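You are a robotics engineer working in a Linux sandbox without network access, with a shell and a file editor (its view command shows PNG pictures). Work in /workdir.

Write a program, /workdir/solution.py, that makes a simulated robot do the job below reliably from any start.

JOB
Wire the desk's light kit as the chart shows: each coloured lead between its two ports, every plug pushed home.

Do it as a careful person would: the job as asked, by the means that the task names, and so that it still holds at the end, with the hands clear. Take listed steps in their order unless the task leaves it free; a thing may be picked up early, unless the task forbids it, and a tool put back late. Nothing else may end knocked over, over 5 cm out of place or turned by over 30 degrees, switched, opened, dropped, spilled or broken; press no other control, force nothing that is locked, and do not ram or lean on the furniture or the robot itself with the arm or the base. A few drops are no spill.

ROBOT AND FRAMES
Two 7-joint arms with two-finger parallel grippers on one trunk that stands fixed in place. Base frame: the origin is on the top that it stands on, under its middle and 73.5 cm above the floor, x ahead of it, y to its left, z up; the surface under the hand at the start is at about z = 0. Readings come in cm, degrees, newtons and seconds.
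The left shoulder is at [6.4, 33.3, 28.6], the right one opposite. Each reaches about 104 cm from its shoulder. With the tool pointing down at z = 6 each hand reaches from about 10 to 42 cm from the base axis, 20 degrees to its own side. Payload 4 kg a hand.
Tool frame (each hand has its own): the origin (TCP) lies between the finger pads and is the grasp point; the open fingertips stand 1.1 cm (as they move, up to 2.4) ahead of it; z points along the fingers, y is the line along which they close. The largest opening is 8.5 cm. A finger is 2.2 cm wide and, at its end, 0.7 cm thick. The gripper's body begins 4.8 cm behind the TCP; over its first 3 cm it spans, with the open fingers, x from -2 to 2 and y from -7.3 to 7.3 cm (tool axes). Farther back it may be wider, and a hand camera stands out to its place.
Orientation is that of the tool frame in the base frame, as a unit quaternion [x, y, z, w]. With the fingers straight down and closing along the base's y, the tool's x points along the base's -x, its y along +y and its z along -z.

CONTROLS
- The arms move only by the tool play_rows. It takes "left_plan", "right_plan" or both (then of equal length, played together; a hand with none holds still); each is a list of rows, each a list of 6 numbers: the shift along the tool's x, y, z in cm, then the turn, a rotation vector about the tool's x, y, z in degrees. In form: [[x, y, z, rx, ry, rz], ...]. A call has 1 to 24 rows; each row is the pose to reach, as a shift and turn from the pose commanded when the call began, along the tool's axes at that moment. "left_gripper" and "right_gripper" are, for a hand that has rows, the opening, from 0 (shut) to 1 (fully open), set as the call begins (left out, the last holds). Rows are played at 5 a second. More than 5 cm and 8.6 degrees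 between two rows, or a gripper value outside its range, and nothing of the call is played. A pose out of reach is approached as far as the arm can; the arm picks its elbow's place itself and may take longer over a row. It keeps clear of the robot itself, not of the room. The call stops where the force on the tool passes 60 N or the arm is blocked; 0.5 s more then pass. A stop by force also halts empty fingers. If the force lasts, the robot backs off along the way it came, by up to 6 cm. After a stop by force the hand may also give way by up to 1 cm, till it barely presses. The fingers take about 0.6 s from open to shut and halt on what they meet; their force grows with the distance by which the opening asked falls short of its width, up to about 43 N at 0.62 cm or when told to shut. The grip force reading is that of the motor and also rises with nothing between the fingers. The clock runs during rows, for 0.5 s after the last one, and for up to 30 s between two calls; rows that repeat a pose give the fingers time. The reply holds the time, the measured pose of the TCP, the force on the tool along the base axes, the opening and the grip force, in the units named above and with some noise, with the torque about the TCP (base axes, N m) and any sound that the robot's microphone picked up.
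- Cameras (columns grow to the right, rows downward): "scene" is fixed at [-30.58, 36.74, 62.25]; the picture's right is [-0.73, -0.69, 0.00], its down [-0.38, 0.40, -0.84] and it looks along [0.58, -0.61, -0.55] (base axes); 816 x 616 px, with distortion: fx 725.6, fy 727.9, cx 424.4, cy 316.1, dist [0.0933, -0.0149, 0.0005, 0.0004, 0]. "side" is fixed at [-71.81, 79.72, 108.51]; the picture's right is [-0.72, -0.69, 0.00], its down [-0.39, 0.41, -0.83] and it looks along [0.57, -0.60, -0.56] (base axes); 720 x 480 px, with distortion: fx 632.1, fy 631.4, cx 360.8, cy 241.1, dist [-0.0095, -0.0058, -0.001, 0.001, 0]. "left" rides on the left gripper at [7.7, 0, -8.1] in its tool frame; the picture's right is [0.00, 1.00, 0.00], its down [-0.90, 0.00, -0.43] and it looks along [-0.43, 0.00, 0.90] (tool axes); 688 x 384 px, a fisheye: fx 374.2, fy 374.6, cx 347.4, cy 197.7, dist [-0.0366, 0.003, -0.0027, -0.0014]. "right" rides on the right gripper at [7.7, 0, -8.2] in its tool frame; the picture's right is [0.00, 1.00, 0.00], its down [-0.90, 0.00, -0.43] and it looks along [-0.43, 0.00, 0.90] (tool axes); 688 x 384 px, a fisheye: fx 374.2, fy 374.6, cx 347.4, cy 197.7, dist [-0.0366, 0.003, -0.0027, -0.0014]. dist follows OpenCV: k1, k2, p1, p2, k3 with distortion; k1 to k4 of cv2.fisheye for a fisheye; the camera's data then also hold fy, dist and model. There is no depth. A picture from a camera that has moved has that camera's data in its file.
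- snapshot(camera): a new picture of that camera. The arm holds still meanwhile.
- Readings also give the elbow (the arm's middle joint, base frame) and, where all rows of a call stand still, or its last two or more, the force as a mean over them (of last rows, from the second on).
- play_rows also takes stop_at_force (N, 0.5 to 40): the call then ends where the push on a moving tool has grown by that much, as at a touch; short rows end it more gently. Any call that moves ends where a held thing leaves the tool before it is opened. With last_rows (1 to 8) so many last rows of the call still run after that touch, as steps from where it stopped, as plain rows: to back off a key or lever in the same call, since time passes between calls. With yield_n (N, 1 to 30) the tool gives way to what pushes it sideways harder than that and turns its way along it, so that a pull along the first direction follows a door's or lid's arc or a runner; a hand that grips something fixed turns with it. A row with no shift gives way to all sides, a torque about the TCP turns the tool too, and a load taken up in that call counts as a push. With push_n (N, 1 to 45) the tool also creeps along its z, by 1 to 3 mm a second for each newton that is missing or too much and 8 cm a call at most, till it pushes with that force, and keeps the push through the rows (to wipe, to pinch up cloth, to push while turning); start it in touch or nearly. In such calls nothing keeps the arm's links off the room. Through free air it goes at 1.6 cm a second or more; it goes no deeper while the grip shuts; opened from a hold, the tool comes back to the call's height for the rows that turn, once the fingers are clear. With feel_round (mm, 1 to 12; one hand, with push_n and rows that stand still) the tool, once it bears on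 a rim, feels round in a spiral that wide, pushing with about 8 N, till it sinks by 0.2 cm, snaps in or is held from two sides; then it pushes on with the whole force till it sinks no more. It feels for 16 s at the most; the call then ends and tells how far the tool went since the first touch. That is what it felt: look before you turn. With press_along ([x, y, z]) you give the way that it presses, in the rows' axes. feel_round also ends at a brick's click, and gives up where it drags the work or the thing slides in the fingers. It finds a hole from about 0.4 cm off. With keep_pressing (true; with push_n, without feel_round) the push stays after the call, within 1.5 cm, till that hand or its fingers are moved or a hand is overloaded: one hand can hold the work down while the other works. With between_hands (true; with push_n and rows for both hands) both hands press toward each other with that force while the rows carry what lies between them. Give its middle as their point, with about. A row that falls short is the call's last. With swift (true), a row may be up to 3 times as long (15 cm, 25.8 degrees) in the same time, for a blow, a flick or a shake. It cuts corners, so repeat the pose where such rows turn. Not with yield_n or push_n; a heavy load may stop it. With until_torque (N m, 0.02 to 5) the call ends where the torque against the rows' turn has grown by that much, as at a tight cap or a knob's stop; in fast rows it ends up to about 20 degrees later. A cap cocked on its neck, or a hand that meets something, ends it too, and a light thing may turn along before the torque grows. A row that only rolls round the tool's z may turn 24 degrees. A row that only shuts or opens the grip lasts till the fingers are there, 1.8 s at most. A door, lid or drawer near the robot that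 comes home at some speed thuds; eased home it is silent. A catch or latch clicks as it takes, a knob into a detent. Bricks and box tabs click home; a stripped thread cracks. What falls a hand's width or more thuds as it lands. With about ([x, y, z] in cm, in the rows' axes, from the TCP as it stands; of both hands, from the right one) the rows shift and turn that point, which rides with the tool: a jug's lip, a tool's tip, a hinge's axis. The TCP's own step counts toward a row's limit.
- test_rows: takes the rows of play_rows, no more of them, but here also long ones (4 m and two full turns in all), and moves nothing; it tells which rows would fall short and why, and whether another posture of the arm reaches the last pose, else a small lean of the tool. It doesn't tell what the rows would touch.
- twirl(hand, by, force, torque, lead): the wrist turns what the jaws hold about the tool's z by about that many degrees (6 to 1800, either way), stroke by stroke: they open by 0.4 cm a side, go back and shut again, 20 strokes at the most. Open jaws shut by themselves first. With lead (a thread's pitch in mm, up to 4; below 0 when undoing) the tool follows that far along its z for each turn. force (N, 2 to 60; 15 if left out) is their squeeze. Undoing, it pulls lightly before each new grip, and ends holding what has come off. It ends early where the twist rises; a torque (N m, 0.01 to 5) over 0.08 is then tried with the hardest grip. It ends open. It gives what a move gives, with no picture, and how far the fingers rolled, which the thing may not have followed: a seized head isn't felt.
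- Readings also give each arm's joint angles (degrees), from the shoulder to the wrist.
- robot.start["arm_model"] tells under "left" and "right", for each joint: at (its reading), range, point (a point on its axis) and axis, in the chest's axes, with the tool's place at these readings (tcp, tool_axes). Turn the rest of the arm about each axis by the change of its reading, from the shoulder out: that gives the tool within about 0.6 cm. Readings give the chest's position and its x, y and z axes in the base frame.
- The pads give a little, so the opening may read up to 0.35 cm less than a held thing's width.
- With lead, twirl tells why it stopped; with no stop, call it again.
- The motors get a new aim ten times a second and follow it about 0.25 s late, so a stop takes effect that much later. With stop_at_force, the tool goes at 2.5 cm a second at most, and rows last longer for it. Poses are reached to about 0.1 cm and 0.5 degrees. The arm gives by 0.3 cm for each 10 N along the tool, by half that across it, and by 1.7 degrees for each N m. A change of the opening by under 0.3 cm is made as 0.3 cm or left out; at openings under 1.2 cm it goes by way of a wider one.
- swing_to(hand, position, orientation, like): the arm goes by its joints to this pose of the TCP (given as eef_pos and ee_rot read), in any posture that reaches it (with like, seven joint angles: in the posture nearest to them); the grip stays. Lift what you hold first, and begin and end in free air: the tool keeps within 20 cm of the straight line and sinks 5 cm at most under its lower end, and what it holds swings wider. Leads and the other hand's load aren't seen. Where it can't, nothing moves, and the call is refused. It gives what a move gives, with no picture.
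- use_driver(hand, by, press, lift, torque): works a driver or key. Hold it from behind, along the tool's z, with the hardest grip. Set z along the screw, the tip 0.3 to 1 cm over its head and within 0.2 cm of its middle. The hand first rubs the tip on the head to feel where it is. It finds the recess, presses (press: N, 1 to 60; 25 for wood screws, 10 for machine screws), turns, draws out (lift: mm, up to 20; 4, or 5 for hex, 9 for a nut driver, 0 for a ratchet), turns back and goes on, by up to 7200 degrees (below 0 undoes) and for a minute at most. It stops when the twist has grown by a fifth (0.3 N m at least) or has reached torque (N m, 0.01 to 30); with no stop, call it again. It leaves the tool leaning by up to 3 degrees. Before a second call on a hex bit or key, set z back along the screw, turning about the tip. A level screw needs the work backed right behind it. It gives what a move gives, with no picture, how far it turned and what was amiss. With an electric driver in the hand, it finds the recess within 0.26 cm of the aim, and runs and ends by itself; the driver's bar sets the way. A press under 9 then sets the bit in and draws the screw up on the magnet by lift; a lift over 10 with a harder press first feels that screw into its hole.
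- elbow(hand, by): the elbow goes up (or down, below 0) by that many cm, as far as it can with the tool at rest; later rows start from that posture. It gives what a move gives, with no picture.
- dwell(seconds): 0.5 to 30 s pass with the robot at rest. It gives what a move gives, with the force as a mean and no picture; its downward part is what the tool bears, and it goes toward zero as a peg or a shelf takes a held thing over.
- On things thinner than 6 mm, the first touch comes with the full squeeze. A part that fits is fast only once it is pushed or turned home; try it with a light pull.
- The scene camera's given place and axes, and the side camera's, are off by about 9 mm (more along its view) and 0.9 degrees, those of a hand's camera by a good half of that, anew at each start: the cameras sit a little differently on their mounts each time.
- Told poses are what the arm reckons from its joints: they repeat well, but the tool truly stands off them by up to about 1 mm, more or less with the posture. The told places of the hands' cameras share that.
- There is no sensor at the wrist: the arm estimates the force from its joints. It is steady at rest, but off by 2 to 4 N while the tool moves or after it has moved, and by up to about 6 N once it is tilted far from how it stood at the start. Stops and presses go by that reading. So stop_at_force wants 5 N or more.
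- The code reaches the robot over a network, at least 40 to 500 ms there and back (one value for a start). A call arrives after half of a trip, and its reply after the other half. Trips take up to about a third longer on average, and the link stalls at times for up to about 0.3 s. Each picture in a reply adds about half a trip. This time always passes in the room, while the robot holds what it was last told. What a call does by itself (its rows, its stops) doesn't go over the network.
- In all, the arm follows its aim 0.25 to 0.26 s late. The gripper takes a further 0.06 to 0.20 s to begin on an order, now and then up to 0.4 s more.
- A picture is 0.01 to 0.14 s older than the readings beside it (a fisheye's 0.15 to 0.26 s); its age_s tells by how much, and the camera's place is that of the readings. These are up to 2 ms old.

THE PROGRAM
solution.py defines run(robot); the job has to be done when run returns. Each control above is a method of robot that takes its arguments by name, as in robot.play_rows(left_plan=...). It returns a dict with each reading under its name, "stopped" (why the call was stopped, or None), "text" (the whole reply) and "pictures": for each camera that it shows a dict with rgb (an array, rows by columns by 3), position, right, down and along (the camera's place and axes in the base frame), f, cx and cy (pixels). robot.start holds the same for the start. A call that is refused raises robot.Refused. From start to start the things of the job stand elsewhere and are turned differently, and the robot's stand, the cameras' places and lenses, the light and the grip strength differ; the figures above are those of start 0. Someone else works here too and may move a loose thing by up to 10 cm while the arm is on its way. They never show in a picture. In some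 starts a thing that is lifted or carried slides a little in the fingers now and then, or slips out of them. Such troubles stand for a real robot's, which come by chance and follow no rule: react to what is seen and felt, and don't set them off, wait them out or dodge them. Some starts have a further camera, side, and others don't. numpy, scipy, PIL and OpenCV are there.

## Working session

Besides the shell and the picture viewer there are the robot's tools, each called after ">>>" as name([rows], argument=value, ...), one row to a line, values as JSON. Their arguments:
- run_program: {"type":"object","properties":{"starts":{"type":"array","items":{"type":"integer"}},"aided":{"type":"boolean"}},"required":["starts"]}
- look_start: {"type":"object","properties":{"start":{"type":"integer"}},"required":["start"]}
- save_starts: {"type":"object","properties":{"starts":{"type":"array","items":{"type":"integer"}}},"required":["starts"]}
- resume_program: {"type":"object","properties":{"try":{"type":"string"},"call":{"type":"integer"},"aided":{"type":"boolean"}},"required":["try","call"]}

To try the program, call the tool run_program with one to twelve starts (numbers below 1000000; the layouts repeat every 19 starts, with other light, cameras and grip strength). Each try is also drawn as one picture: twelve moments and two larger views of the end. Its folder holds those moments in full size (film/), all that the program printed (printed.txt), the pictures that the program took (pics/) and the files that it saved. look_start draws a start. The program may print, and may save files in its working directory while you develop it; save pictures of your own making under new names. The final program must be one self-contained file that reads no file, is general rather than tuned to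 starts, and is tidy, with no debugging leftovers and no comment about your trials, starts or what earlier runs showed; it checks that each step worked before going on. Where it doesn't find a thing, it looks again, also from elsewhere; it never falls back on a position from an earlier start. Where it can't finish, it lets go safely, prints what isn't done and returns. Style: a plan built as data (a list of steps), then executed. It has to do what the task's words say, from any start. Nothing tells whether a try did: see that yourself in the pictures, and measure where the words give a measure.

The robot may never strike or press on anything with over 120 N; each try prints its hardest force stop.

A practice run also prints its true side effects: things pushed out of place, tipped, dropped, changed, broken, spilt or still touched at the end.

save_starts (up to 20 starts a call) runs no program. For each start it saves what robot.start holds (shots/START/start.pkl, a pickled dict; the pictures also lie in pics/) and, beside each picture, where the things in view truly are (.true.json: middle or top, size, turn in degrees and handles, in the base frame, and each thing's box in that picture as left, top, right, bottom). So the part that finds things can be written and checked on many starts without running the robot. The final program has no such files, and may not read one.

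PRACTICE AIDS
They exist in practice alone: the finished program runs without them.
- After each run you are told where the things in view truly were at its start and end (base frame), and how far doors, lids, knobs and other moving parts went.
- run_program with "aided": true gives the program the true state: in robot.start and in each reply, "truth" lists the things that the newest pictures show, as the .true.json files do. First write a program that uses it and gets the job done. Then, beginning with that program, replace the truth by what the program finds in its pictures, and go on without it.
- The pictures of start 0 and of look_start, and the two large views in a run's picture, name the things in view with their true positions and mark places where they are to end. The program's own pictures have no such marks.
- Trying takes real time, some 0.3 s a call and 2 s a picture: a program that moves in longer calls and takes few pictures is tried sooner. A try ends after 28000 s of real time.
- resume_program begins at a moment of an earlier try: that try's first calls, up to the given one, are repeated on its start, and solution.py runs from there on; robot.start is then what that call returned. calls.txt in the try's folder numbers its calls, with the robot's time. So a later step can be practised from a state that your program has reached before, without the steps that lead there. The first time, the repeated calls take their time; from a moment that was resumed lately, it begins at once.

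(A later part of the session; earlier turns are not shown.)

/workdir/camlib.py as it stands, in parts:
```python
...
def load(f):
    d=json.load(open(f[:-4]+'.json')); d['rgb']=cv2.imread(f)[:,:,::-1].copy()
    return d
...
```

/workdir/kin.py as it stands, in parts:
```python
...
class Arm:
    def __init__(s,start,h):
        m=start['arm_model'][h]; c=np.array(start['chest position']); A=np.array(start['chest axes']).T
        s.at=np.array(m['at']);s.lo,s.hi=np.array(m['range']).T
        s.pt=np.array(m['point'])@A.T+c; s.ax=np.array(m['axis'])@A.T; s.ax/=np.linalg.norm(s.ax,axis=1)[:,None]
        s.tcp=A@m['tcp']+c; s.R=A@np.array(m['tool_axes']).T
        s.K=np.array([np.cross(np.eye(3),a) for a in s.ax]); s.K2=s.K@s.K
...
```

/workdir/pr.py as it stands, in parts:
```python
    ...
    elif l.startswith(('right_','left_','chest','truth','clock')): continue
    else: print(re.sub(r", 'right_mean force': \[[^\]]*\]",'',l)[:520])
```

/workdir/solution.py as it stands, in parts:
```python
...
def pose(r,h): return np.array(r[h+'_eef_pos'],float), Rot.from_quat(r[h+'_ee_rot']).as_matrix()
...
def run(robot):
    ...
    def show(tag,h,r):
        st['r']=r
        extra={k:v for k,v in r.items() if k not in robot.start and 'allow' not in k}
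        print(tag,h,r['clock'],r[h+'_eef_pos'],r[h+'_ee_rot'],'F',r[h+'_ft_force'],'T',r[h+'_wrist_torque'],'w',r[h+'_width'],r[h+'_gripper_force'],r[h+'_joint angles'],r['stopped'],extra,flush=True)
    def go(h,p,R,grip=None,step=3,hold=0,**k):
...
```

View /workdir/v/a.png

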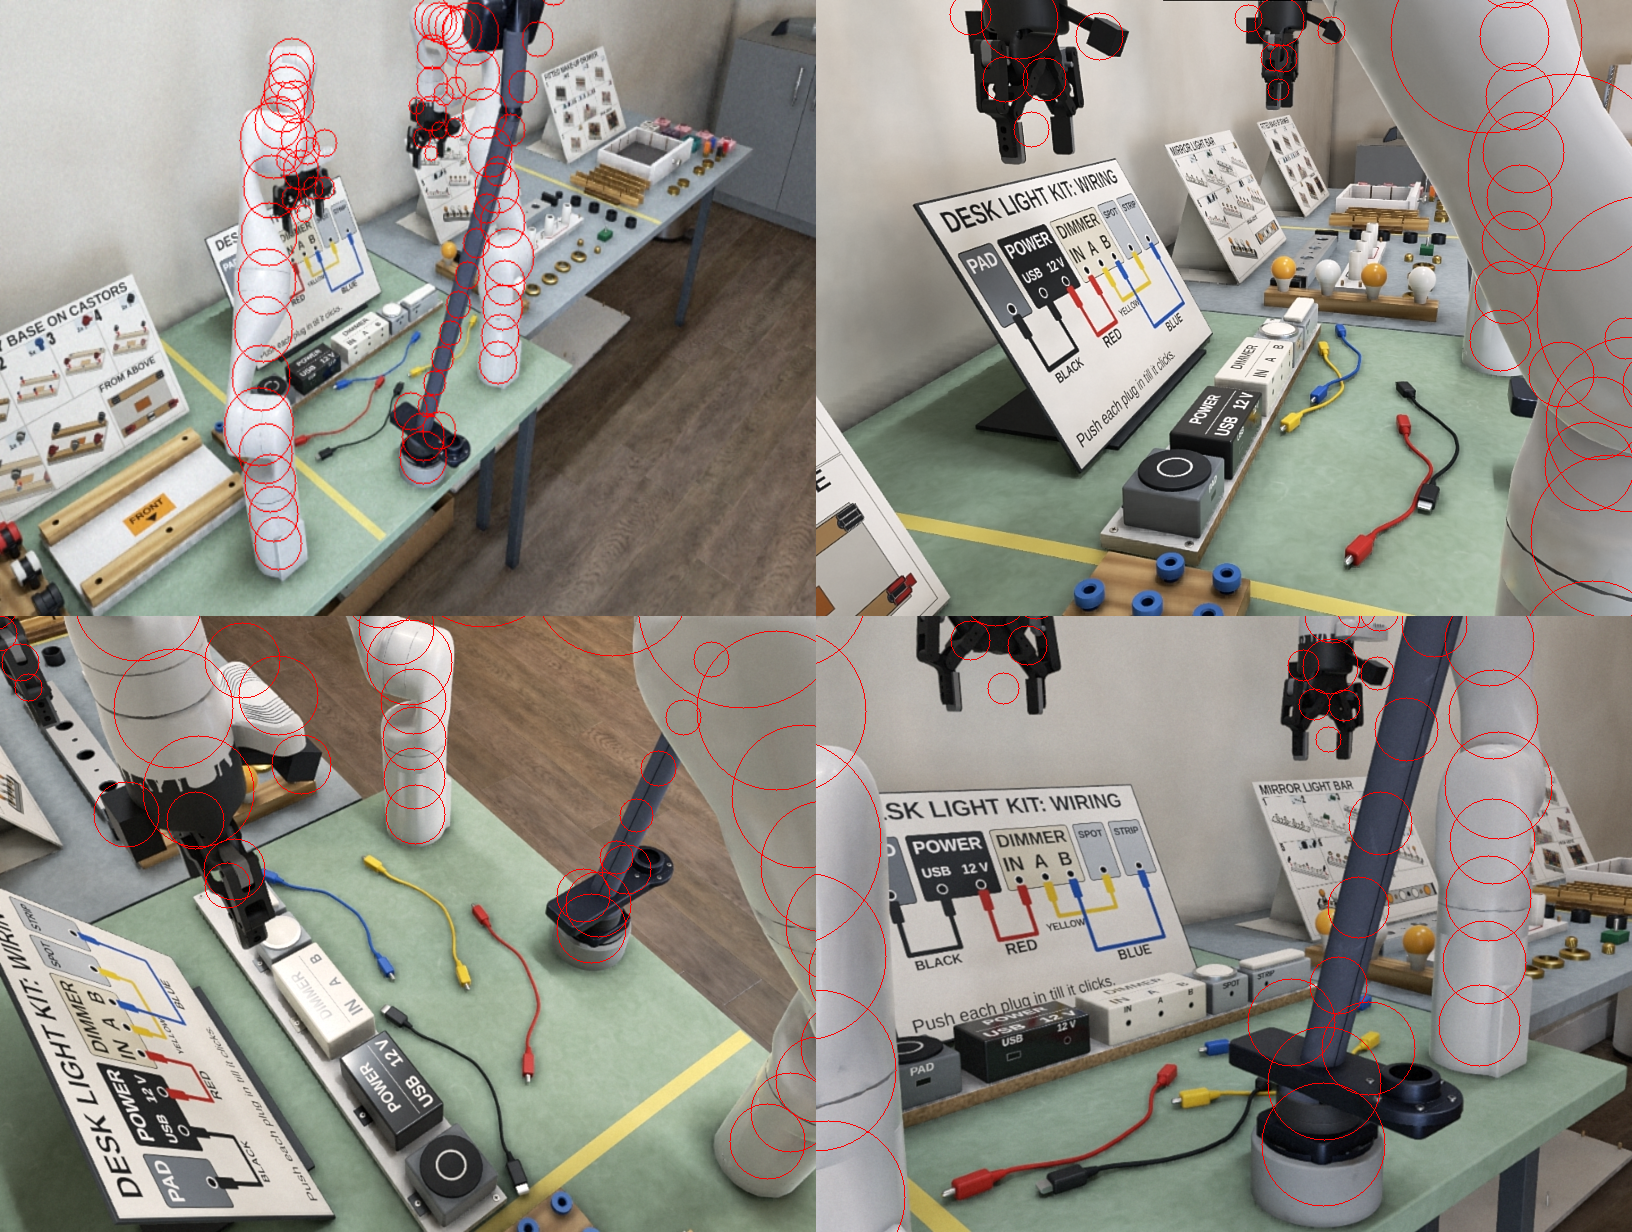

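```bash
cd /workdir; mkdir -p src; cat > src/a_head.py <<'E'
import numpy as np
import cv2
from scipy import ndimage
from scipy.optimize import least_squares
from scipy.spatial.transform import Rotation as Rot

UP = np.array([0.0, 0.0, 1.0])


def unit(v):
    v = np.asarray(v, float)
    return v / np.maximum(np.linalg.norm(v, axis=-1, keepdims=True), 1e-9)


def turn(yaw=0.0, pitch=0.0, roll=0.0):
    """Frame whose x points along yaw, nose raised by pitch, rolled about that x (degrees)."""
    return Rot.from_euler("ZYX", [yaw, -pitch, roll], degrees=True).as_matrix()


def tool_down(yaw=0.0, lean=0.0, roll=0.0):
    """Tool axes with the fingers down, the camera facing along yaw, the tips leaning forward."""
    return turn(yaw, 0, roll) @ turn(0, lean) @ np.diag([-1.0, 1.0, -1.0])
E
cat > src/b_arm.py <<'E'


# ---------------------------------------------------------------- the arms

# Balls (x, y, z, radius) that wrap the hand and wrist, in the tool frame, and the mast, in the base frame.
HAND_BALLS = np.array([[0, 0, -1, 1.7], [0, 3.2, -5.5, 2.2], [0, -3.2, -5.5, 2.2], [0, 0, -10.5, 4.0],
                       [7.9, 0, -9.0, 2.4], [-6.5, 0, -11, 2.2], [6, 2.4, -17, 2.8], [6, -2.4, -17, 2.8],
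                       [0, 0, -17, 4.0], [0, 0, -24, 4.0], [0, 0, -31, 4.8]])
MAST_BALLS = np.array([[0, 0, 3, 4.8], [0, 0, 7.5, 4.5], [4, 0, 10, 3.3], [-5, 0, 10, 4]]
                      + [[(12 - z) * 0.18, 0, z, 2.4] for z in range(15, 80, 5)] + [[-12, 0, 88, 9]])


def gaps(a, b):
    """Smallest gap between two batches of balls."""
    d = np.linalg.norm(a[..., :, None, :3] - b[..., None, :, :3], axis=-1)
    return (d - a[..., :, None, 3] - b[..., None, :, 3]).min((-1, -2))


class Chain:
    """Kinematics of one arm, for batches of joint angles in degrees."""

    def __init__(self, start, side):
        model = start["arm_model"][side]
        origin, axes = np.array(start["chest position"]), np.array(start["chest axes"]).T
        self.at = np.array(model["at"])
        self.low, self.high = np.array(model["range"]).T
        self.points = np.array(model["point"]) @ axes.T + origin
        self.axes = unit(np.array(model["axis"]) @ axes.T)
        self.tcp = axes @ model["tcp"] + origin
        self.tool = axes @ np.array(model["tool_axes"]).T
        self.skew = np.array([np.cross(np.eye(3), a) for a in self.axes])
        self.skew2 = self.skew @ self.skew

    def forward(self, q):
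        angle = np.radians(q - self.at)[:, :, None, None]
        steps = np.eye(3) + np.sin(angle) * self.skew + (1 - np.cos(angle)) * self.skew2
        R, shift = np.tile(np.eye(3), (len(q), 1, 1)), 0.0
        points, axes = np.empty((2, len(q), 7, 3))
        for i in range(7):
            points[:, i], axes[:, i] = R @ self.points[i] + shift, R @ self.axes[i]
            R = R @ steps[:, i]
            shift = points[:, i] - R @ self.points[i]
        return R @ self.tcp + shift, R @ self.tool, points, axes

    def solve(self, q, p, R, rounds):
        """Damped least squares towards the poses; joints near their ends are eased away from them."""
        for k in range(rounds + 1):
            here, facing, points, axes = self.forward(q)
            twist = Rot.from_matrix(R @ facing.transpose(0, 2, 1), **FAST_ROTATION).as_rotvec()
            error = np.c_[p - here, 20 * twist]
            if k == rounds:
                return q, np.linalg.norm(error, axis=1)
            Jt = np.concatenate([np.cross(axes, here[:, None] - points), 20 * axes], 2)
            J = Jt.transpose(0, 2, 1)
            ease = np.maximum(0, self.low + 20 - q) - np.maximum(0, q - self.high + 20)
            ease = np.radians(ease) * [0.4, 0.4, 0.4, 0, 0.4, 0.4, 0.4] * (k < rounds - 2)
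            rest = error[..., None] - J @ ease[..., None]
            step = (Jt @ np.linalg.solve(J @ Jt + 0.5 * np.eye(6), rest))[..., 0] + ease
            step /= np.maximum(1, np.abs(step).max(1) / 0.4)[:, None]
            q = np.clip(q + np.degrees(step), self.low, self.high)

    def balls(self, q):
        """Balls round the hand, the forearm and the upper arm with its column."""
        p, R, points, _ = self.forward(q)

        def wrap(centres, radii):
            return np.concatenate([centres, np.broadcast_to(radii, centres.shape[:2])[..., None]], 2)

        def line(i, j, ts):
            return points[:, None, i] + np.array(ts)[:, None] * (points[:, None, j] - points[:, None, i])

        hand = wrap(p[:, None] + HAND_BALLS[:, :3] @ R.transpose(0, 2, 1), HAND_BALLS[:, 3])
        forearm = wrap(line(3, 5, [0.2, 0.4, 0.6, 0.8]), 4.4)
        upper = wrap(line(1, 3, np.linspace(0, 1, 7)), np.array([6, 5.5, 5, 4.5, 5, 5.5, 6]))
        column = wrap(line(0, 1, [-1, -0.5, 0, 0.5]), 4.8)
        return hand, forearm, upper, column

    def strain(self, q, others):
        """How awkward the postures are (0 is easy, 100 and more impossible) among the other balls."""
        hand, forearm, upper, column = self.balls(q)
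        room = np.minimum(gaps(np.concatenate([hand, forearm, upper], 1), others),
                          gaps(hand, np.concatenate([upper[:, :4], column], 1)))
        spare = np.minimum(q - self.low, self.high - q) * [1, 1, 1, 3, 1, 1, 1]
        elbow = upper[:, -1, 2]
        return (np.maximum(0, 1 - spare / 25) ** 2).sum(1) * 12 + np.maximum(0, 4 - room) ** 2 * 0.8 \
            + np.maximum(0, 62 - elbow) ** 2 * 0.01 + np.maximum(0, 10 - q[:, 5]) * 0.1 \
            + 100 * ((room < 0.3) | (elbow < 32) | (spare.min(1) < 1.5))

    def seeds(self, p):
        """Elbow-up guesses for a tool near p: the elbow to either side, the wrist rolled either way."""
        bearing = np.degrees(np.arctan2(p[1] - self.points[0, 1], p[0] - self.points[0, 0]))
        sense = np.sign(self.axes[0, 2])
        return np.array([[sense * (bearing + side), 25, -sense * side * 1.2, 100, 0, 60, roll]
                         for side in (-70, -35, 0, 35, 70) for roll in (-110, 110)], float)


FAST_ROTATION = {}


class Hand:
    """One arm of the robot: keeps its last readings and the pose that it was told to hold."""

    def __init__(self, robot, side):
        self.robot, self.side, self.chain = robot, side, Chain(robot.start, side)
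        self.other = None
        self.note(robot.start)
        self.aim = self.pose

    def note(self, reply):
        read = {k[len(self.side) + 1:]: v for k, v in reply.items() if k.startswith(self.side + "_")}
        self.pose = np.array(read["eef_pos"], float), Rot.from_quat(read["ee_rot"]).as_matrix()
        self.joints = np.array(read["joint angles"], float)
        self.force = np.array(read.get("mean force", read["ft_force"]), float)
        self.width = read["width"]
        self.reply = reply

    def obstacles(self):
        return np.vstack([MAST_BALLS] + [b[0] for b in self.other.chain.balls(self.other.joints[None])])

    def row(self, p, R):
        at, facing = self.aim
        return np.r_[facing.T @ (p - at), Rot.from_matrix(facing.T @ R).as_rotvec(degrees=True)].tolist()

    def play(self, poses, grip=None, **options):
        """Plays up to 24 poses as rows. True if nothing stopped them."""
        options[self.side + "_plan"] = [self.row(*pose) for pose in poses]
        if grip is not None:
            options[self.side + "_gripper"] = float(np.clip(grip / 8.5, 0, 1))
        self.note(self.robot.play_rows(**options))
        arrived = not self.reply["stopped"] and np.linalg.norm(self.pose[0] - poses[-1][0]) < 0.5
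        self.aim = poses[-1] if arrived else self.pose
        return arrived

    def move(self, *corners, step=4.0, settle=1, grip=None, **options):
        """Goes in straight lines through the corner poses. True if it arrived."""
        poses = spread([self.aim, *corners], step, 8.0)
        poses += poses[-1:] * settle
        return all(self.play(poses[i:i + 24], grip, **options) for i in range(0, len(poses), 24))

    def can_follow(self, *corners):
        poses = spread([self.aim, *corners], 60.0, 60.0)
        answer = self.robot.test_rows(**{self.side + "_plan": [self.row(*pose) for pose in poses]})
        log('test', answer['text'][:300])
        return "fall short" not in answer["text"]

    def posture(self, p, R):
        """The easiest joint angles for a pose, or None."""
        q, miss = self.chain.solve(np.vstack([self.joints, self.chain.seeds(p)]), p, R, 40)
        cost = self.chain.strain(q, self.obstacles()) + 100 * (miss > 0.1)
        best = np.argmin(cost + np.abs(q - self.joints).max(1) * 0.02)
        return q[best] if cost[best] < 100 else None

    def swing(self, p, R, like=None):
        like = self.posture(p, R) if like is None else like
        if like is None:
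            return False
        try:
            self.note(self.robot.swing_to(hand=self.side, position=list(map(float, p)), like=like.tolist(),
                                          orientation=Rot.from_matrix(R).as_quat().tolist()))
        except self.robot.Refused as refusal:
            log('refused', refusal)
            return False
        arrived = np.linalg.norm(self.pose[0] - p) < 0.5
        self.aim = (np.array(p, float), R) if arrived else self.pose
        return arrived


def spread(corners, step, angle):
    """Poses along straight lines through the corners, at most step cm and angle degrees apart."""
    poses = []
    for (p0, R0), (p1, R1) in zip(corners, corners[1:]):
        twist = Rot.from_matrix(R0.T @ R1).as_rotvec(degrees=True)
        n = int(max(np.linalg.norm(np.subtract(p1, p0)) / step, np.linalg.norm(twist) / angle)) + 1
        poses += [(p0 + np.subtract(p1, p0) * t, R0 @ Rot.from_rotvec(twist * t, degrees=True).as_matrix())
                  for t in np.arange(1, n + 1) / n]
    return poses
E
cat > src/x_collect.py <<'E'

import pickle, time
def log(*a): print(*a,flush=True)
def cam_pose(c,R): return np.array(c,float)-R@[7.7,0,-8.15],R
def run(robot):
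    np.set_printoptions(suppress=True,precision=2,linewidth=200)
    H={s:Hand(robot,s) for s in('left','right')};H['left'].other=H['right'];H['right'].other=H['left']
    shots=[]
    def snap(h,tag):
        r=robot.snapshot(camera=h.side)
        shots.append(dict(tag=tag,side=h.side,pic=r['pictures'][h.side],pose=h.pose,width=h.width,truth=r.get('truth'),q=h.joints))
    def sw(h,p,R):
        t=time.time();c=h.reply['clock'];q0=h.joints;q=h.posture(np.array(p,float),R);ok=h.swing(np.array(p,float),R,q)
        log('swing',h.side,np.array(p),ok,h.pose[0]-p,q0,q,h.joints,round(h.reply['clock']-c,1),round(time.time()-t,1),h.reply['stopped'])
    def mv(h,p,R,**k):
        t=time.time();c=h.reply['clock'];ok=h.move((np.array(p,float),R),**k)
        log('move',h.side,np.array(p),ok,h.pose[0]-p,Rot.from_matrix(R.T@h.pose[1]).as_rotvec(degrees=True),h.joints,round(h.reply['clock']-c,1),round(time.time()-t,1),h.reply['stopped'])
    for s,h in H.items(): shots.append(dict(tag='start',side=s,pic=robot.start['pictures'][s],pose=h.pose,width=h.width,truth=robot.start.get('truth'),q=h.joints))
    park={'left':([28,48,36],tool_down(-10)),'right':([28,-58,36],tool_down(-10))}
    sw(H['right'],*park['right'])
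    for s,ys,ps in(('left',(6,-20),(4,-12)),('right',(-42,-12),(-2,-22))):
        h=H[s]
        if s=='left': sw(h,*cam_pose((22,ys[0],36),tool_down(0,-25)))
        else: sw(h,*cam_pose((22,ys[0],36),tool_down(0,-25)))
        snap(h,'over')
        sw(h,*cam_pose((22,ys[1],36),tool_down(0,-25)));snap(h,'over')
        mv(h,*cam_pose((16,ps[0],20),tool_down(0,12)),grip=3.4);snap(h,'port')
        mv(h,*cam_pose((17,ps[1],20),tool_down(0,12 if s=='left' else 0)),grip=1.4);snap(h,'port')
        mv(h,*cam_pose((19,-22,17),tool_down(40,10)),grip=8.5) if s=='left' else mv(h,*cam_pose((19,-16,17),tool_down(15,10)),grip=8.5)
        snap(h,'port')
        mv(h,*cam_pose((19,0,17),tool_down(-20 if s=='left' else -40,10)));snap(h,'port')
        mv(h,*cam_pose((25,-8,30),tool_down(0,0)));snap(h,'high')
        sw(h,*park[s])
    pickle.dump(shots,open('shots.pkl','wb'))
E
cat src/a_head.py src/b_arm.py src/x_collect.py > solution.py
```

```text
(no output)
```

>>> run_program(starts=[0,6,12,15], aided=true)

```text
start 0: the program ran to its end; ended at 79 s after 31 calls; force stops 0; side effects: none; picture: runs/005_start0/film.png
truly, at the start (base frame, cm): black lead middle [15.4, -0.6, 0.3]; black plug middle [17.2, 11.8, 0.6], turned -13.0 degrees; black plug middle [19.2, -12.5, 0.6], turned -158.0 degrees; red lead middle [21.1, 1.2, 0.3]; red plug middle [23.9, 13.4, 0.7], turned -17.0 degrees; red plug middle [23.9, -11.0, 0.7], turned -163.0 degrees; yellow lead middle [18.2, -31.8, 0.3]; yellow plug middle [20.0, -19.5, 0.7], turned -12.0 degrees; yellow plug middle [22.0, -43.8, 0.7], turned -158.0 degrees; blue lead middle [26.5, -16.4, 0.3]; blue plug middle [29.9, -4.3, 0.7], turned -20.0 degrees; blue plug middle [28.7, -28.7, 0.7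], turned -166.0 degrees; amber bulb middle [41.5, -56.3, 4.7], turned -90.0 degrees; white bulb middle [33.5, -56.3, 4.7], turned -90.0 degrees; amber bulb middle [25.5, -56.3, 4.7], turned -90.0 degrees; end cap middle [42.5, -62.8, 1.4], turned -90.0 degrees
truly, at the end (base frame, cm): black lead middle [15.4, -0.6, 0.3]; black plug middle [17.2, 11.8, 0.6], turned -13.0 degrees; black plug middle [19.2, -12.5, 0.6], turned -158.0 degrees; red lead middle [21.1, 1.2, 0.3]; red plug middle [23.9, 13.4, 0.7], turned -17.0 degrees; red plug middle [23.9, -11.0, 0.7], turned -163.0 degrees; yellow lead middle [18.2, -31.8, 0.3]; yellow plug middle [20.0, -19.5, 0.7], turned -12.0 degrees; yellow plug middle [22.0, -43.8, 0.7], turned -158.0 degrees; blue lead middle [26.5, -16.4, 0.3]; blue plug middle [29.9, -4.3, 0.7], turned -20.0 degrees; blue plug middle [28.7, -28.7, 0.7], turned -166.0 degrees; amber bulb middle [25.5, -56.3, 4.7], turned -90.0 degrees; white bulb middle [33.5, -56.3, 4.7], turned -90.0 degrees; white bulb middle [17.5, -56.3, 4.7], turned -90.0 degrees; amber bulb middle [41.5, -56.3, 4.7], turned -90.0 degrees
0.74 138.75] [ 25.7  21.6 -19.   97.  -10.5  80.9 138.7] 5.3 4.0 None
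swing left [ 25.53 -20.    25.36] True [-0.05  0.02 -0.01] [ 25.7  21.6 -19.   97.  -10.5  80.9 138.7] [ 50.7   49.07 -20.58  48.63  -7.32  94.71 114.14] [ 50.6  49.1 -20.7  48.7  -7.4  94.7 114. ] 3.5 3.6 None
move left [25.23  4.   13.63] True [-0.08  0.    0.04] [-0.01  0.07 -0.11] [ 57.8  17.7 -10.1 124.6  24.5  35.8  92.9] 2.8 3.5 None
move left [ 26.23 -12.    13.63] True [ 0.   -0.01  0.01] [-0.24  0.18 -0.09] [ 65.9  33.6 -10.4  96.1  22.8  49.9  90.8] 2.3 2.4 None
move left [ 25.89 -16.22  10.31] True [-0.   -0.04 -0.02] [ 0.23 -0.05 -0.06] [71.9 44.1 -2.4 81.1 12.6 59.4 59.5] 2.6 3.0 None
move left [27.46 -3.08 10.31] True [-0.02 -0.02  0.01] [-0.19 -0.23 -0.21] [ 52.   28.5 -16.9 115.7  29.2  33.1 109.2] 2.9 3.7 None
move left [32.7  -8.   21.85] True [-0.01  0.   -0.02] [-0.23 -0.11  0.11] [ 44.5  30.4 -19.8  84.6  10.9  67.  114. ] 2.2 2.0 None
swing left [28 48 36] True [-0.01 -0.05 -0.02] [ 44.5  30.4 -19.8  84.6  10.9  67.  114. ] [ -51.33   -6.12  -14.55  102.17   -1.55   83.75 -132.94] [ -46.6   -6.3  -10.6  102.5   -1.1   83.6 -133.7] 13.7 19.3 None
swing right [ 25.53 -42.    25.36] True [-0.03  0.04 -0.03] [  -6.6    2.4   44.9   95.    -1.9   83.2 -138.3] [  17.89   10.78   39.56  113.21    2.52   81.69 -158.31] [  16.3   10.5   37.2  113.3    3.    81.6 -159.2] 35.7 4.5 None
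swing right [ 25.53 -12.    25.36] True [-0.01 -0.01  0.04] [  16.3   10.5   37.2  113.3    3.    81.6 -159.2] [-16.    38.03 -78.53 102.41  15.04  81.82 112.49] [-16.   38.  -78.5 102.4  15.   81.9 112.2] 14.9 18.8 None
move right [25.23 -2.   13.63] True [ 0.07  0.05 -0.02] [ 0.11 -0.05 -0.01] [ 29.7  28.4 -50.9 120.4  47.1  48.6  69. ] 2.5 2.6 None
move right [ 24.7  -22.    11.85] True [-0.01 -0.04 -0.04] [-0.11  0.11  0.  ] [-24.7  21.6 -67.7 140.6  35.   36.2 109. ] 2.5 2.7 None
move right [ 27.69 -13.67  10.31] True [-0.06  0.07 -0.04] [ 0.12  0.19 -0.23] [  6.   24.3 -52.6 138.2  56.3  31.   90. ] 1.9 2.6 None
move right [25.89 -5.78 10.31] True [-0.03  0.04 -0.  ] [ 0.15 -0.06  0.28] [ 34.3  30.  -38.6 121.2  40.2  45.9  38.9] 2.7 2.4 None
move right [32.7  -8.   21.85] True [ 0.08  0.   -0.02] [-0.11  0.23  0.  ] [ -7.8  33.4 -76.  106.8  34.9  68.2 100.1] 2.7 2.6 None
swing right [ 28 -58  36] True [-0.02 -0.02  0.04] [ -7.8  33.4 -76.  106.8  34.9  68.2 100.1] [   7.6     2.59   60.16   95.29   -2.26   83.42 -137.23] [   2.8    2.7   55.1   95.    -2.1   83.6 -137.4] 13.2 12.9 None

start 6: the program ran to its end; ended at 79 s after 31 calls; force stops 0; side effects: none; picture: runs/005_start6/film.png
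truly, at the start (base frame, cm): black lead middle [27.8, 6.2, 0.3]; black plug middle [30.5, 18.4, 0.6], turned -17.0 degrees; black plug middle [30.6, -5.9, 0.6], turned -163.0 degrees; red lead middle [18.4, 9.3, 0.3]; red plug middle [21.3, 21.4, 0.7], turned -18.0 degrees; red plug middle [20.9, -3.0, 0.7], turned -164.0 degrees; yellow lead middle [15.3, -25.3, 0.3]; yellow plug middle [14.4, -12.9, 0.7], turned 0.0 degrees; yellow plug middle [21.5, -36.2, 0.7], turned -146.0 degrees; blue lead middle [25.9, -25.3, 0.3]; blue plug middle [29.5, -13.3, 0.7], turned -22.0 degrees; blue plug middle [27.7, -37.6, 0.7], turned -167.0 degrees; amber bulb middle [41.5, -51.3, 4.7], turned -90.0 degrees; white bulb middle [33.5, -51.3, 4.7], turned -90.0 degrees; end cap middle [42.5, -57.8, 1.4], turned -90.0 degrees; amber bulb middle [25.5, -51.3, 4.7], turned -90.0 degrees
truly, at the end (base frame, cm): black lead middle [27.8, 6.2, 0.3]; black plug middle [30.5, 18.4, 0.6], turned -17.0 degrees; black plug middle [30.6, -5.9, 0.6], turned -163.0 degrees; red lead middle [18.4, 9.3, 0.3]; red plug middle [21.3, 21.4, 0.7], turned -18.0 degrees; red plug middle [20.9, -3.0, 0.7], turned -164.0 degrees; yellow lead middle [15.3, -25.3, 0.3]; yellow plug middle [14.4, -12.9, 0.7], turned 0.0 degrees; yellow plug middle [21.5, -36.2, 0.7], turned -146.0 degrees; blue lead middle [25.9, -25.3, 0.3]; blue plug middle [29.5, -13.3, 0.7], turned -22.0 degrees; blue plug middle [27.7, -37.6, 0.7], turned -167.0 degrees; amber bulb middle [25.5, -51.3, 4.7], turned -90.0 degrees; white bulb middle [33.5, -51.3, 4.7], turned -90.0 degrees; white bulb middle [17.5, -51.3, 4.7], turned -90.0 degrees; amber bulb middle [41.5, -51.3, 4.7], turned -90.0 degrees
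07 -10.37  80.7  138.76] [ 25.4  21.7 -19.4  97.1 -10.4  80.7 138.9] 4.5 3.7 None
swing left [ 25.53 -20.    25.36] True [-0.02 -0.04 -0.02] [ 25.4  21.7 -19.4  97.1 -10.4  80.7 138.9] [ 50.62  49.15 -20.81  48.58  -7.15  94.69 114.06] [ 50.8  49.3 -20.9  48.3  -6.9  95.  114. ] 3.8 4.4 None
move left [25.23  4.   13.63] True [0.   0.04 0.01] [-0.13  0.18 -0.1 ] [ 57.3  17.8 -10.4 124.6  24.4  35.9  93.1] 3.0 3.9 None
move left [ 26.23 -12.    13.63] True [-0.02 -0.02 -0.04] [-0.23  0.07  0.02] [ 65.8  33.7 -10.7  96.2  23.2  49.9  90.4] 2.5 2.7 None
move left [ 25.89 -16.22  10.31] True [-0.04 -0.05 -0.  ] [-0.13 -0.06 -0.02] [71.7 44.3 -2.7 80.7 12.8 59.9 59.3] 2.7 2.5 None
move left [27.46 -3.08 10.31] True [-0.01  0.02 -0.  ] [ 0.21  0.05 -0.24] [ 51.1  28.6 -17.6 115.7  29.   33.1 109.7] 3.2 3.3 None
move left [32.7  -8.   21.85] True [0.04 0.03 0.  ] [ 0.23  0.11 -0.11] [ 43.7  30.4 -20.6  84.7  11.   66.8 113.9] 2.3 2.2 None
swing left [28 48 36] True [-0.03 -0.04 -0.01] [ 43.7  30.4 -20.6  84.7  11.   66.8 113.9] [ -51.3    -6.09  -14.56  102.21   -1.53   83.69 -132.99] [ -46.    -6.4  -10.   102.5   -1.    83.5 -133.6] 14.0 20.0 None
swing right [ 25.53 -42.    25.36] True [-0.04  0.06 -0.06] [  28.1    6.4   86.7   95.7   -6.7   83.7 -130.5] [  39.2    16.95   69.12  113.7    -2.87   81.82 -146.99] [  39.6   16.6   68.8  113.9   -2.5   81.6 -147.6] 35.9 3.9 None
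swing right [ 25.53 -12.    25.36] True [ 0.04  0.01 -0.03] [  39.6   16.6   68.8  113.9   -2.5   81.6 -147.6] [-16.08  38.29 -78.83 102.42  15.27  81.88 112.21] [-16.1  38.8 -79.5 102.4  15.9  82.  111.5] 14.6 18.8 None
move right [25.23 -2.   13.63] True [-0.01  0.04  0.02] [0.14 0.29 0.22] [ 29.2  28.6 -51.5 120.3  47.1  48.9  68.9] 2.6 2.7 None
move right [ 24.7  -22.    11.85] True [-0.06  0.02  0.  ] [ 0.11  0.11 -0.23] [-24.6  21.9 -68.3 140.5  35.7  36.6 108. ] 2.8 3.0 None
move right [ 27.69 -13.67  10.31] True [ 0.01  0.06 -0.  ] [0.27 0.08 0.1 ] [  5.8  24.4 -53.1 138.1  56.7  31.4  89.3] 2.1 2.0 None
move right [25.89 -5.78 10.31] True [-0.    0.04 -0.  ] [-0.06  0.12 -0.07] [ 33.6  30.1 -39.2 121.4  40.6  45.8  39. ] 3.0 2.6 None
move right [32.7  -8.   21.85] True [ 0.04 -0.05  0.05] [-0.11  0.11  0.34] [ -7.9  33.5 -76.2 106.7  35.   68.5  99.6] 2.7 2.6 None
swing right [ 28 -58  36] True [-0.06 -0.03 -0.04] [ -7.9  33.5 -76.2 106.7  35.   68.5  99.6] [   8.06    2.72   60.77   95.28   -2.39   83.39 -137.07] [   1.1    2.5   53.1   95.2   -1.9   83.4 -137.7] 13.4 13.2 None

start 12: the program ran to its end; ended at 72 s after 31 calls; force stops 0; side effects: none; picture: runs/005_start12/film.png
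truly, at the start (base frame, cm): black lead middle [25.0, -13.2, 0.3]; black plug middle [27.8, -1.0, 0.6], turned -17.0 degrees; black plug middle [27.8, -25.4, 0.6], turned -163.0 degrees; red lead middle [18.5, -10.5, 0.3]; red plug middle [23.4, 1.0, 0.7], turned -27.0 degrees; red plug middle [19.1, -23.0, 0.7], turned -173.0 degrees; yellow lead middle [17.5, -45.0, 0.3]; yellow plug middle [19.6, -32.7, 0.7], turned -14.0 degrees; yellow plug middle [20.9, -57.0, 0.7], turned -160.0 degrees; blue lead middle [24.6, -46.1, 0.3]; blue plug middle [29.5, -34.6, 0.7], turned -27.0 degrees; blue plug middle [25.2, -58.6, 0.7], turned -173.0 degrees; amber bulb middle [41.5, -71.3, 4.7], turned -90.0 degrees; white bulb middle [33.5, -71.3, 4.7], turned -90.0 degrees; amber bulb middle [25.5, -71.3, 4.7], turned -90.0 degrees; end cap middle [42.5, -77.8, 1.4], turned -90.0 degrees
truly, at the end (base frame, cm): black lead middle [25.0, -13.2, 0.3]; black plug middle [27.8, -1.0, 0.6], turned -17.0 degrees; black plug middle [27.8, -25.4, 0.6], turned -163.0 degrees; red lead middle [18.5, -10.5, 0.3]; red plug middle [23.4, 1.0, 0.7], turned -27.0 degrees; red plug middle [19.1, -23.0, 0.7], turned -173.0 degrees; yellow lead middle [17.5, -45.0, 0.3]; yellow plug middle [19.6, -32.7, 0.7], turned -14.0 degrees; yellow plug middle [20.9, -57.0, 0.7], turned -160.0 degrees; blue lead middle [24.6, -46.1, 0.3]; blue plug middle [29.5, -34.6, 0.7], turned -27.0 degrees; blue plug middle [25.2, -58.6, 0.7], turned -173.0 degrees; amber bulb middle [25.5, -71.3, 4.7], turned -90.0 degrees; white bulb middle [33.5, -71.3, 4.7], turned -90.0 degrees; white bulb middle [17.5, -71.3, 4.7], turned -90.0 degrees; castor holder middle [29.8, 56.7, 1.7], turned -90.0 degrees
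.37  80.71 138.74] [ 24.9  21.5 -19.6  97.4 -10.5  80.4 138.9] 4.9 4.0 None
swing left [ 25.53 -20.    25.36] True [-0.01  0.04  0.01] [ 24.9  21.5 -19.6  97.4 -10.5  80.4 138.9] [ 50.51  49.18 -21.09  48.58  -6.96  94.68 113.95] [ 50.5  49.2 -21.2  48.6  -7.   94.7 113.8] 3.2 3.6 None
move left [25.23  4.   13.63] True [0.02 0.03 0.  ] [ 0.09  0.07 -0.24] [ 57.3  17.8 -10.5 124.7  24.7  35.6  92.8] 2.3 3.1 None
move left [ 26.23 -12.    13.63] True [-0.06 -0.01 -0.06] [-0.14  0.18 -0.22] [ 65.6  33.6 -10.9  96.3  23.1  49.8  90.4] 1.9 2.1 None
move left [ 25.89 -16.22  10.31] True [-0.   -0.01 -0.06] [-0.27  0.01 -0.01] [71.5 44.3 -2.9 80.6 12.8 60.  59.4] 2.1 2.3 None
move left [27.46 -3.08 10.31] True [-0.02  0.02 -0.  ] [ 0.06 -0.15 -0.12] [ 51.3  28.5 -17.6 115.9  29.5  32.9 109.2] 2.5 2.9 None
move left [32.7  -8.   21.85] True [-0.01  0.01  0.03] [0.11 0.23 0.23] [ 44.   30.3 -20.1  84.7  10.6  66.9 114.5] 1.7 1.9 None
swing left [28 48 36] True [-0.03 -0.03 -0.04] [ 44.   30.3 -20.1  84.7  10.6  66.9 114.5] [ -51.31   -6.12  -14.55  102.22   -1.54   83.71 -132.98] [ -50.1   -6.3  -13.6  102.4   -1.4   83.5 -133.4] 13.2 18.7 None
swing right [ 25.53 -42.    25.36] True [ 0.05  0.   -0.05] [ -30.6    2.5   19.5   94.4   -0.9   83.3 -139.8] [  11.34   10.25   31.63  113.01    3.39   81.7  -160.19] [  11.3   10.1   31.6  113.1    3.4   81.6 -160.4] 32.5 5.0 None
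swing right [ 25.53 -12.    25.36] True [-0.    0.02  0.03] [  11.3   10.1   31.6  113.1    3.4   81.6 -160.4] [-16.13  38.82 -79.49 102.41  15.76  82.03 111.52] [-16.3  39.2 -80.1 102.4  16.1  82.2 111. ] 14.5 16.8 None
move right [25.23 -2.   13.63] True [-0.02  0.04  0.02] [-0.11  0.18  0.01] [ 29.1  28.6 -51.6 120.6  47.4  48.6  68.7] 2.0 2.4 None
move right [ 24.7  -22.    11.85] True [-0.06  0.04 -0.06] [ 0.    0.11 -0.23] [-24.7  22.1 -68.4 140.6  35.9  36.6 107.8] 2.1 2.6 None
move right [ 27.69 -13.67  10.31] True [-0.09  0.01 -0.  ] [-0.08  0.04  0.01] [  5.1  24.4 -53.5 138.3  56.8  31.1  89.5] 1.5 1.7 None
move right [25.89 -5.78 10.31] True [-0.05  0.01  0.02] [ 0.04  0.09 -0.22] [ 33.5  30.2 -39.4 121.3  40.6  46.1  39. ] 2.3 2.3 None
move right [32.7  -8.   21.85] True [ 0.02 -0.02 -0.02] [ 0.    0.   -0.11] [ -7.9  34.  -76.9 106.8  35.7  68.8  99.2] 2.1 2.2 None
swing right [ 28 -58  36] True [-0.04  0.03  0.04] [ -7.9  34.  -76.9 106.8  35.7  68.8  99.2] [   8.08    2.72   60.75   95.31   -2.39   83.36 -137.08] [   2.5    2.4   54.3   95.2   -1.8   83.5 -138.1] 12.7 13.6 None

start 15: the program ran to its end; ended at 88 s after 31 calls; force stops 0; side effects: none; picture: runs/005_start15/film.png
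truly, at the start (base frame, cm): black lead middle [21.9, -3.8, 0.3]; black plug middle [25.0, 8.3, 0.6], turned -19.0 degrees; black plug middle [24.3, -16.0, 0.6], turned -164.0 degrees; red lead middle [8.2, -7.5, 0.3]; red plug middle [7.9, 5.0, 0.7], turned -3.0 degrees; red plug middle [13.9, -18.7, 0.7], turned -149.0 degrees; yellow lead middle [16.1, -35.8, 0.3]; yellow plug middle [18.9, -23.6, 0.7], turned -17.0 degrees; yellow plug middle [18.9, -48.0, 0.7], turned -163.0 degrees; blue lead middle [22.5, -36.9, 0.3]; blue plug middle [24.8, -24.6, 0.7], turned -15.0 degrees; blue plug middle [25.7, -49.0, 0.7], turned -161.0 degrees; amber bulb middle [36.5, -61.3, 4.7], turned -90.0 degrees; white bulb middle [28.5, -61.3, 4.7], turned -90.0 degrees; amber bulb middle [20.5, -61.3, 4.7], turned -90.0 degrees; end cap middle [37.5, -67.8, 1.4], turned -90.0 degrees
truly, at the end (base frame, cm): black lead middle [21.9, -3.8, 0.3]; black plug middle [25.0, 8.3, 0.6], turned -19.0 degrees; black plug middle [24.3, -16.0, 0.6], turned -164.0 degrees; red lead middle [8.2, -7.5, 0.3]; red plug middle [7.9, 5.0, 0.7], turned -3.0 degrees; red plug middle [13.9, -18.7, 0.7], turned -149.0 degrees; yellow lead middle [16.1, -35.8, 0.3]; yellow plug middle [18.9, -23.6, 0.7], turned -17.0 degrees; yellow plug middle [18.9, -48.0, 0.7], turned -163.0 degrees; blue lead middle [22.5, -36.9, 0.3]; blue plug middle [24.8, -24.6, 0.7], turned -15.0 degrees; blue plug middle [25.7, -49.0, 0.7], turned -161.0 degrees; white bulb middle [28.5, -61.3, 4.7], turned -90.0 degrees; amber bulb middle [20.5, -61.3, 4.7], turned -90.0 degrees; amber bulb middle [36.5, -61.3, 4.7], turned -90.0 degrees; white bulb middle [12.5, -61.3, 4.7], turned -90.0 degrees
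 96.91  -8.27  80.29 136.13] [ 20.4  22.5 -26.5  97.   -8.1  80.1 136.1] 4.8 3.5 None
swing left [ 25.53 -20.    25.36] True [ 0.02 -0.03 -0.03] [ 20.4  22.5 -26.5  97.   -8.1  80.1 136.1] [ 52.62  48.43 -15.12  48.78 -11.1   95.04 116.21] [ 51.6  49.  -18.3  48.3  -8.7  95.1 114.6] 4.1 4.9 None
move left [25.23  4.   13.63] True [-0.07  0.06 -0.03] [0.   0.07 0.  ] [ 61.   17.5  -6.1 124.9  22.6  35.   95. ] 3.6 3.9 None
move left [ 26.23 -12.    13.63] True [-0.02 -0.04  0.01] [-0.11  0.18  0.01] [69.4 33.2 -5.1 96.3 19.  48.9 94.1] 3.0 2.8 None
move left [ 25.89 -16.22  10.31] True [ 0.03 -0.    0.02] [-0.04 -0.02 -0.29] [74.7 44.   2.7 81.   8.6 59.2 62.4] 3.2 3.0 None
move left [27.46 -3.08 10.31] True [-0.01 -0.    0.01] [-0.05 -0.13 -0.11] [ 55.   28.  -12.5 115.9  25.1  32.  113.3] 3.6 3.2 None
move left [32.7  -8.   21.85] True [-0.01  0.   -0.02] [0.11 0.11 0.23] [ 47.2  29.7 -15.1  84.8   8.   66.5 116.6] 2.6 2.3 None
swing left [28 48 36] True [-0.06 -0.01 -0.03] [ 47.2  29.7 -15.1  84.8   8.   66.5 116.6] [ -51.33   -6.13  -14.52  102.19   -1.54   83.74 -132.94] [ -45.2   -6.2   -9.   102.5   -1.2   83.6 -133.3] 14.6 16.8 None
swing right [ 25.53 -42.    25.36] True [ 0.04 -0.09 -0.05] [  -7.5    2.3   43.6   95.1   -1.6   83.1 -138.6] [  17.08   10.72   38.58  113.15    2.63   81.7  -158.54] [  15.    10.8   36.5  113.     2.7   81.7 -158.6] 40.5 4.7 None
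swing right [ 25.53 -12.    25.36] True [ 0.02 -0.03  0.02] [  15.    10.8   36.5  113.     2.7   81.7 -158.6] [-16.06  38.32 -78.9  102.4   15.31  81.93 112.15] [-16.1  38.2 -79.1 102.4  15.5  82.  111.9] 15.6 18.3 None
move right [25.23 -2.   13.63] True [ 0.06 -0.01  0.07] [0.14 0.07 0.22] [ 29.1  28.6 -51.6 120.4  47.2  48.9  68.8] 3.1 3.1 None
move right [ 24.7  -22.    11.85] True [-0.02 -0.1  -0.04] [-0.23  0.   -0.23] [-25.6  22.  -68.8 140.8  35.8  36.2 108.4] 3.3 2.9 None
move right [ 27.69 -13.67  10.31] True [-0.03  0.05  0.03] [-0.04 -0.08  0.24] [  5.3  24.2 -53.3 138.3  56.9  31.   89.3] 2.6 2.0 None
move right [25.89 -5.78 10.31] True [ 0.03 -0.01 -0.01] [-0.09  0.02  0.04] [ 33.6  30.1 -39.2 121.5  40.8  45.8  38.7] 3.3 2.8 None
move right [32.7  -8.   21.85] True [ 0.03  0.   -0.01] [-0.34  0.   -0.23] [ -8.   33.5 -76.4 107.   35.2  68.2  99.8] 3.3 2.7 None
swing right [ 28 -58  36] True [ 0.04 -0.04  0.03] [ -8.   33.5 -76.4 107.   35.2  68.2  99.8] [   7.87    2.66   60.46   95.26   -2.33   83.43 -137.16] [  -0.2    2.8   52.2   94.8   -2.4   83.7 -137.2] 14.1 12.6 None
```

```bash
cd /workdir; ls runs; cat runs/*_start12/printed.txt | cut -c1-330; ls -la --time-style=full-iso runs/*/shots.pkl
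```

```text
002_start13
003_start0
004_start0
005_start0
005_start12
005_start15
005_start6
swing right [ 28 -58  36] True [-0.02 -0.01 -0.03] [ -19.1   26.    28.    77.   -12.    80.  -133.2] [ -32.76    2.48   17.04   94.35   -0.73   83.28 -140.13] [ -30.6    2.5   19.5   94.4   -0.9   83.3 -139.8] 2.0 2.5 None
swing left [25.53  6.   25.36] True [-0.04  0.07  0.  ] [ 46.5  34.2   7.4  47.8  -4.2  98.3 139. ] [ 25.4   21.66 -19.35  97.06 -10.37  80.71 138.74] [ 24.9  21.5 -19.6  97.4 -10.5  80.4 138.9] 4.9 4.0 None
swing left [ 25.53 -20.    25.36] True [-0.01  0.04  0.01] [ 24.9  21.5 -19.6  97.4 -10.5  80.4 138.9] [ 50.51  49.18 -21.09  48.58  -6.96  94.68 113.95] [ 50.5  49.2 -21.2  48.6  -7.   94.7 113.8] 3.2 3.6 None
move left [25.23  4.   13.63] True [0.02 0.03 0.  ] [ 0.09  0.07 -0.24] [ 57.3  17.8 -10.5 124.7  24.7  35.6  92.8] 2.3 3.1 None
move left [ 26.23 -12.    13.63] True [-0.06 -0.01 -0.06] [-0.14  0.18 -0.22] [ 65.6  33.6 -10.9  96.3  23.1  49.8  90.4] 1.9 2.1 None
move left [ 25.89 -16.22  10.31] True [-0.   -0.01 -0.06] [-0.27  0.01 -0.01] [71.5 44.3 -2.9 80.6 12.8 60.  59.4] 2.1 2.3 None
move left [27.46 -3.08 10.31] True [-0.02  0.02 -0.  ] [ 0.06 -0.15 -0.12] [ 51.3  28.5 -17.6 115.9  29.5  32.9 109.2] 2.5 2.9 None
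move left [32.7  -8.   21.85] True [-0.01  0.01  0.03] [0.11 0.23 0.23] [ 44.   30.3 -20.1  84.7  10.6  66.9 114.5] 1.7 1.9 None
swing left [28 48 36] True [-0.03 -0.03 -0.04] [ 44.   30.3 -20.1  84.7  10.6  66.9 114.5] [ -51.31   -6.12  -14.55  102.22   -1.54   83.71 -132.98] [ -50.1   -6.3  -13.6  102.4   -1.4   83.5 -133.4] 13.2 18.7 None
swing right [ 25.53 -42.    25.36] True [ 0.05  0.   -0.05] [ -30.6    2.5   19.5   94.4   -0.9   83.3 -139.8] [  11.34   10.25   31.63  113.01    3.39   81.7  -160.19] [  11.3   10.1   31.6  113.1    3.4   81.6 -160.4] 32.5 5.0 None
swing right [ 25.53 -12.    25.36] True [-0.    0.02  0.03] [  11.3   10.1   31.6  113.1    3.4   81.6 -160.4] [-16.13  38.82 -79.49 102.41  15.76  82.03 111.52] [-16.3  39.2 -80.1 102.4  16.1  82.2 111. ] 14.5 16.8 None
move right [25.23 -2.   13.63] True [-0.02  0.04  0.02] [-0.11  0.18  0.01] [ 29.1  28.6 -51.6 120.6  47.4  48.6  68.7] 2.0 2.4 None
move right [ 24.7  -22.    11.85] True [-0.06  0.04 -0.06] [ 0.    0.11 -0.23] [-24.7  22.1 -68.4 140.6  35.9  36.6 107.8] 2.1 2.6 None
move right [ 27.69 -13.67  10.31] True [-0.09  0.01 -0.  ] [-0.08  0.04  0.01] [  5.1  24.4 -53.5 138.3  56.8  31.1  89.5] 1.5 1.7 None
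move right [25.89 -5.78 10.31] True [-0.05  0.01  0.02] [ 0.04  0.09 -0.22] [ 33.5  30.2 -39.4 121.3  40.6  46.1  39. ] 2.3 2.3 None
move right [32.7  -8.   21.85] True [ 0.02 -0.02 -0.02] [ 0.    0.   -0.11] [ -7.9  34.  -76.9 106.8  35.7  68.8  99.2] 2.1 2.2 None
swing right [ 28 -58  36] True [-0.04  0.03  0.04] [ -7.9  34.  -76.9 106.8  35.7  68.8  99.2] [   8.08    2.72   60.75   95.31   -2.39   83.36 -137.08] [   2.5    2.4   54.3   95.2   -1.8   83.5 -138.1] 12.7 13.6 None
-rw-r--r-- 1 agent agent 12731375 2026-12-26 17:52:05.743775965 +0000 runs/005_start0/shots.pkl
-rw-r--r-- 1 agent agent 12731429 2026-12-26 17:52:00.039775757 +0000 runs/005_start12/shots.pkl
-rw-r--r-- 1 agent agent 12731402 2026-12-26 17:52:09.867776116 +0000 runs/005_start15/shots.pkl
-rw-r--r-- 1 agent agent 12731355 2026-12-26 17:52:07.799776040 +0000 runs/005_start6/shots.pkl
```

```bash
cd /workdir; cat > sh.py <<'E'
import sys,pickle,cv2,numpy as np
# sh.py run cols scale idx...
S=pickle.load(open(f'runs/{sys.argv[1]}/shots.pkl','rb'));cols=int(sys.argv[2]);sc=float(sys.argv[3]);ims=[]
for i in map(int,sys.argv[4:]):
    im=cv2.resize(S[i]['pic']['rgb'][:,:,::-1],None,fx=sc,fy=sc,interpolation=cv2.INTER_CUBIC if sc>1 else cv2.INTER_AREA).copy()
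    cv2.putText(im,f"{i} {S[i]['tag']} {S[i]['side']}",(5,18),0,.55,(255,0,255),2);ims.append(im)
while len(ims)%cols: ims.append(ims[0]*0)
cv2.imwrite('v/a.png',np.vstack([np.hstack(ims[k:k+cols]) for k in range(0,len(ims),cols)]))
E
python3 sh.py 005_start6 2 1.1 2 3 9 10 4 5 12 8
```

```text
(no output)
```

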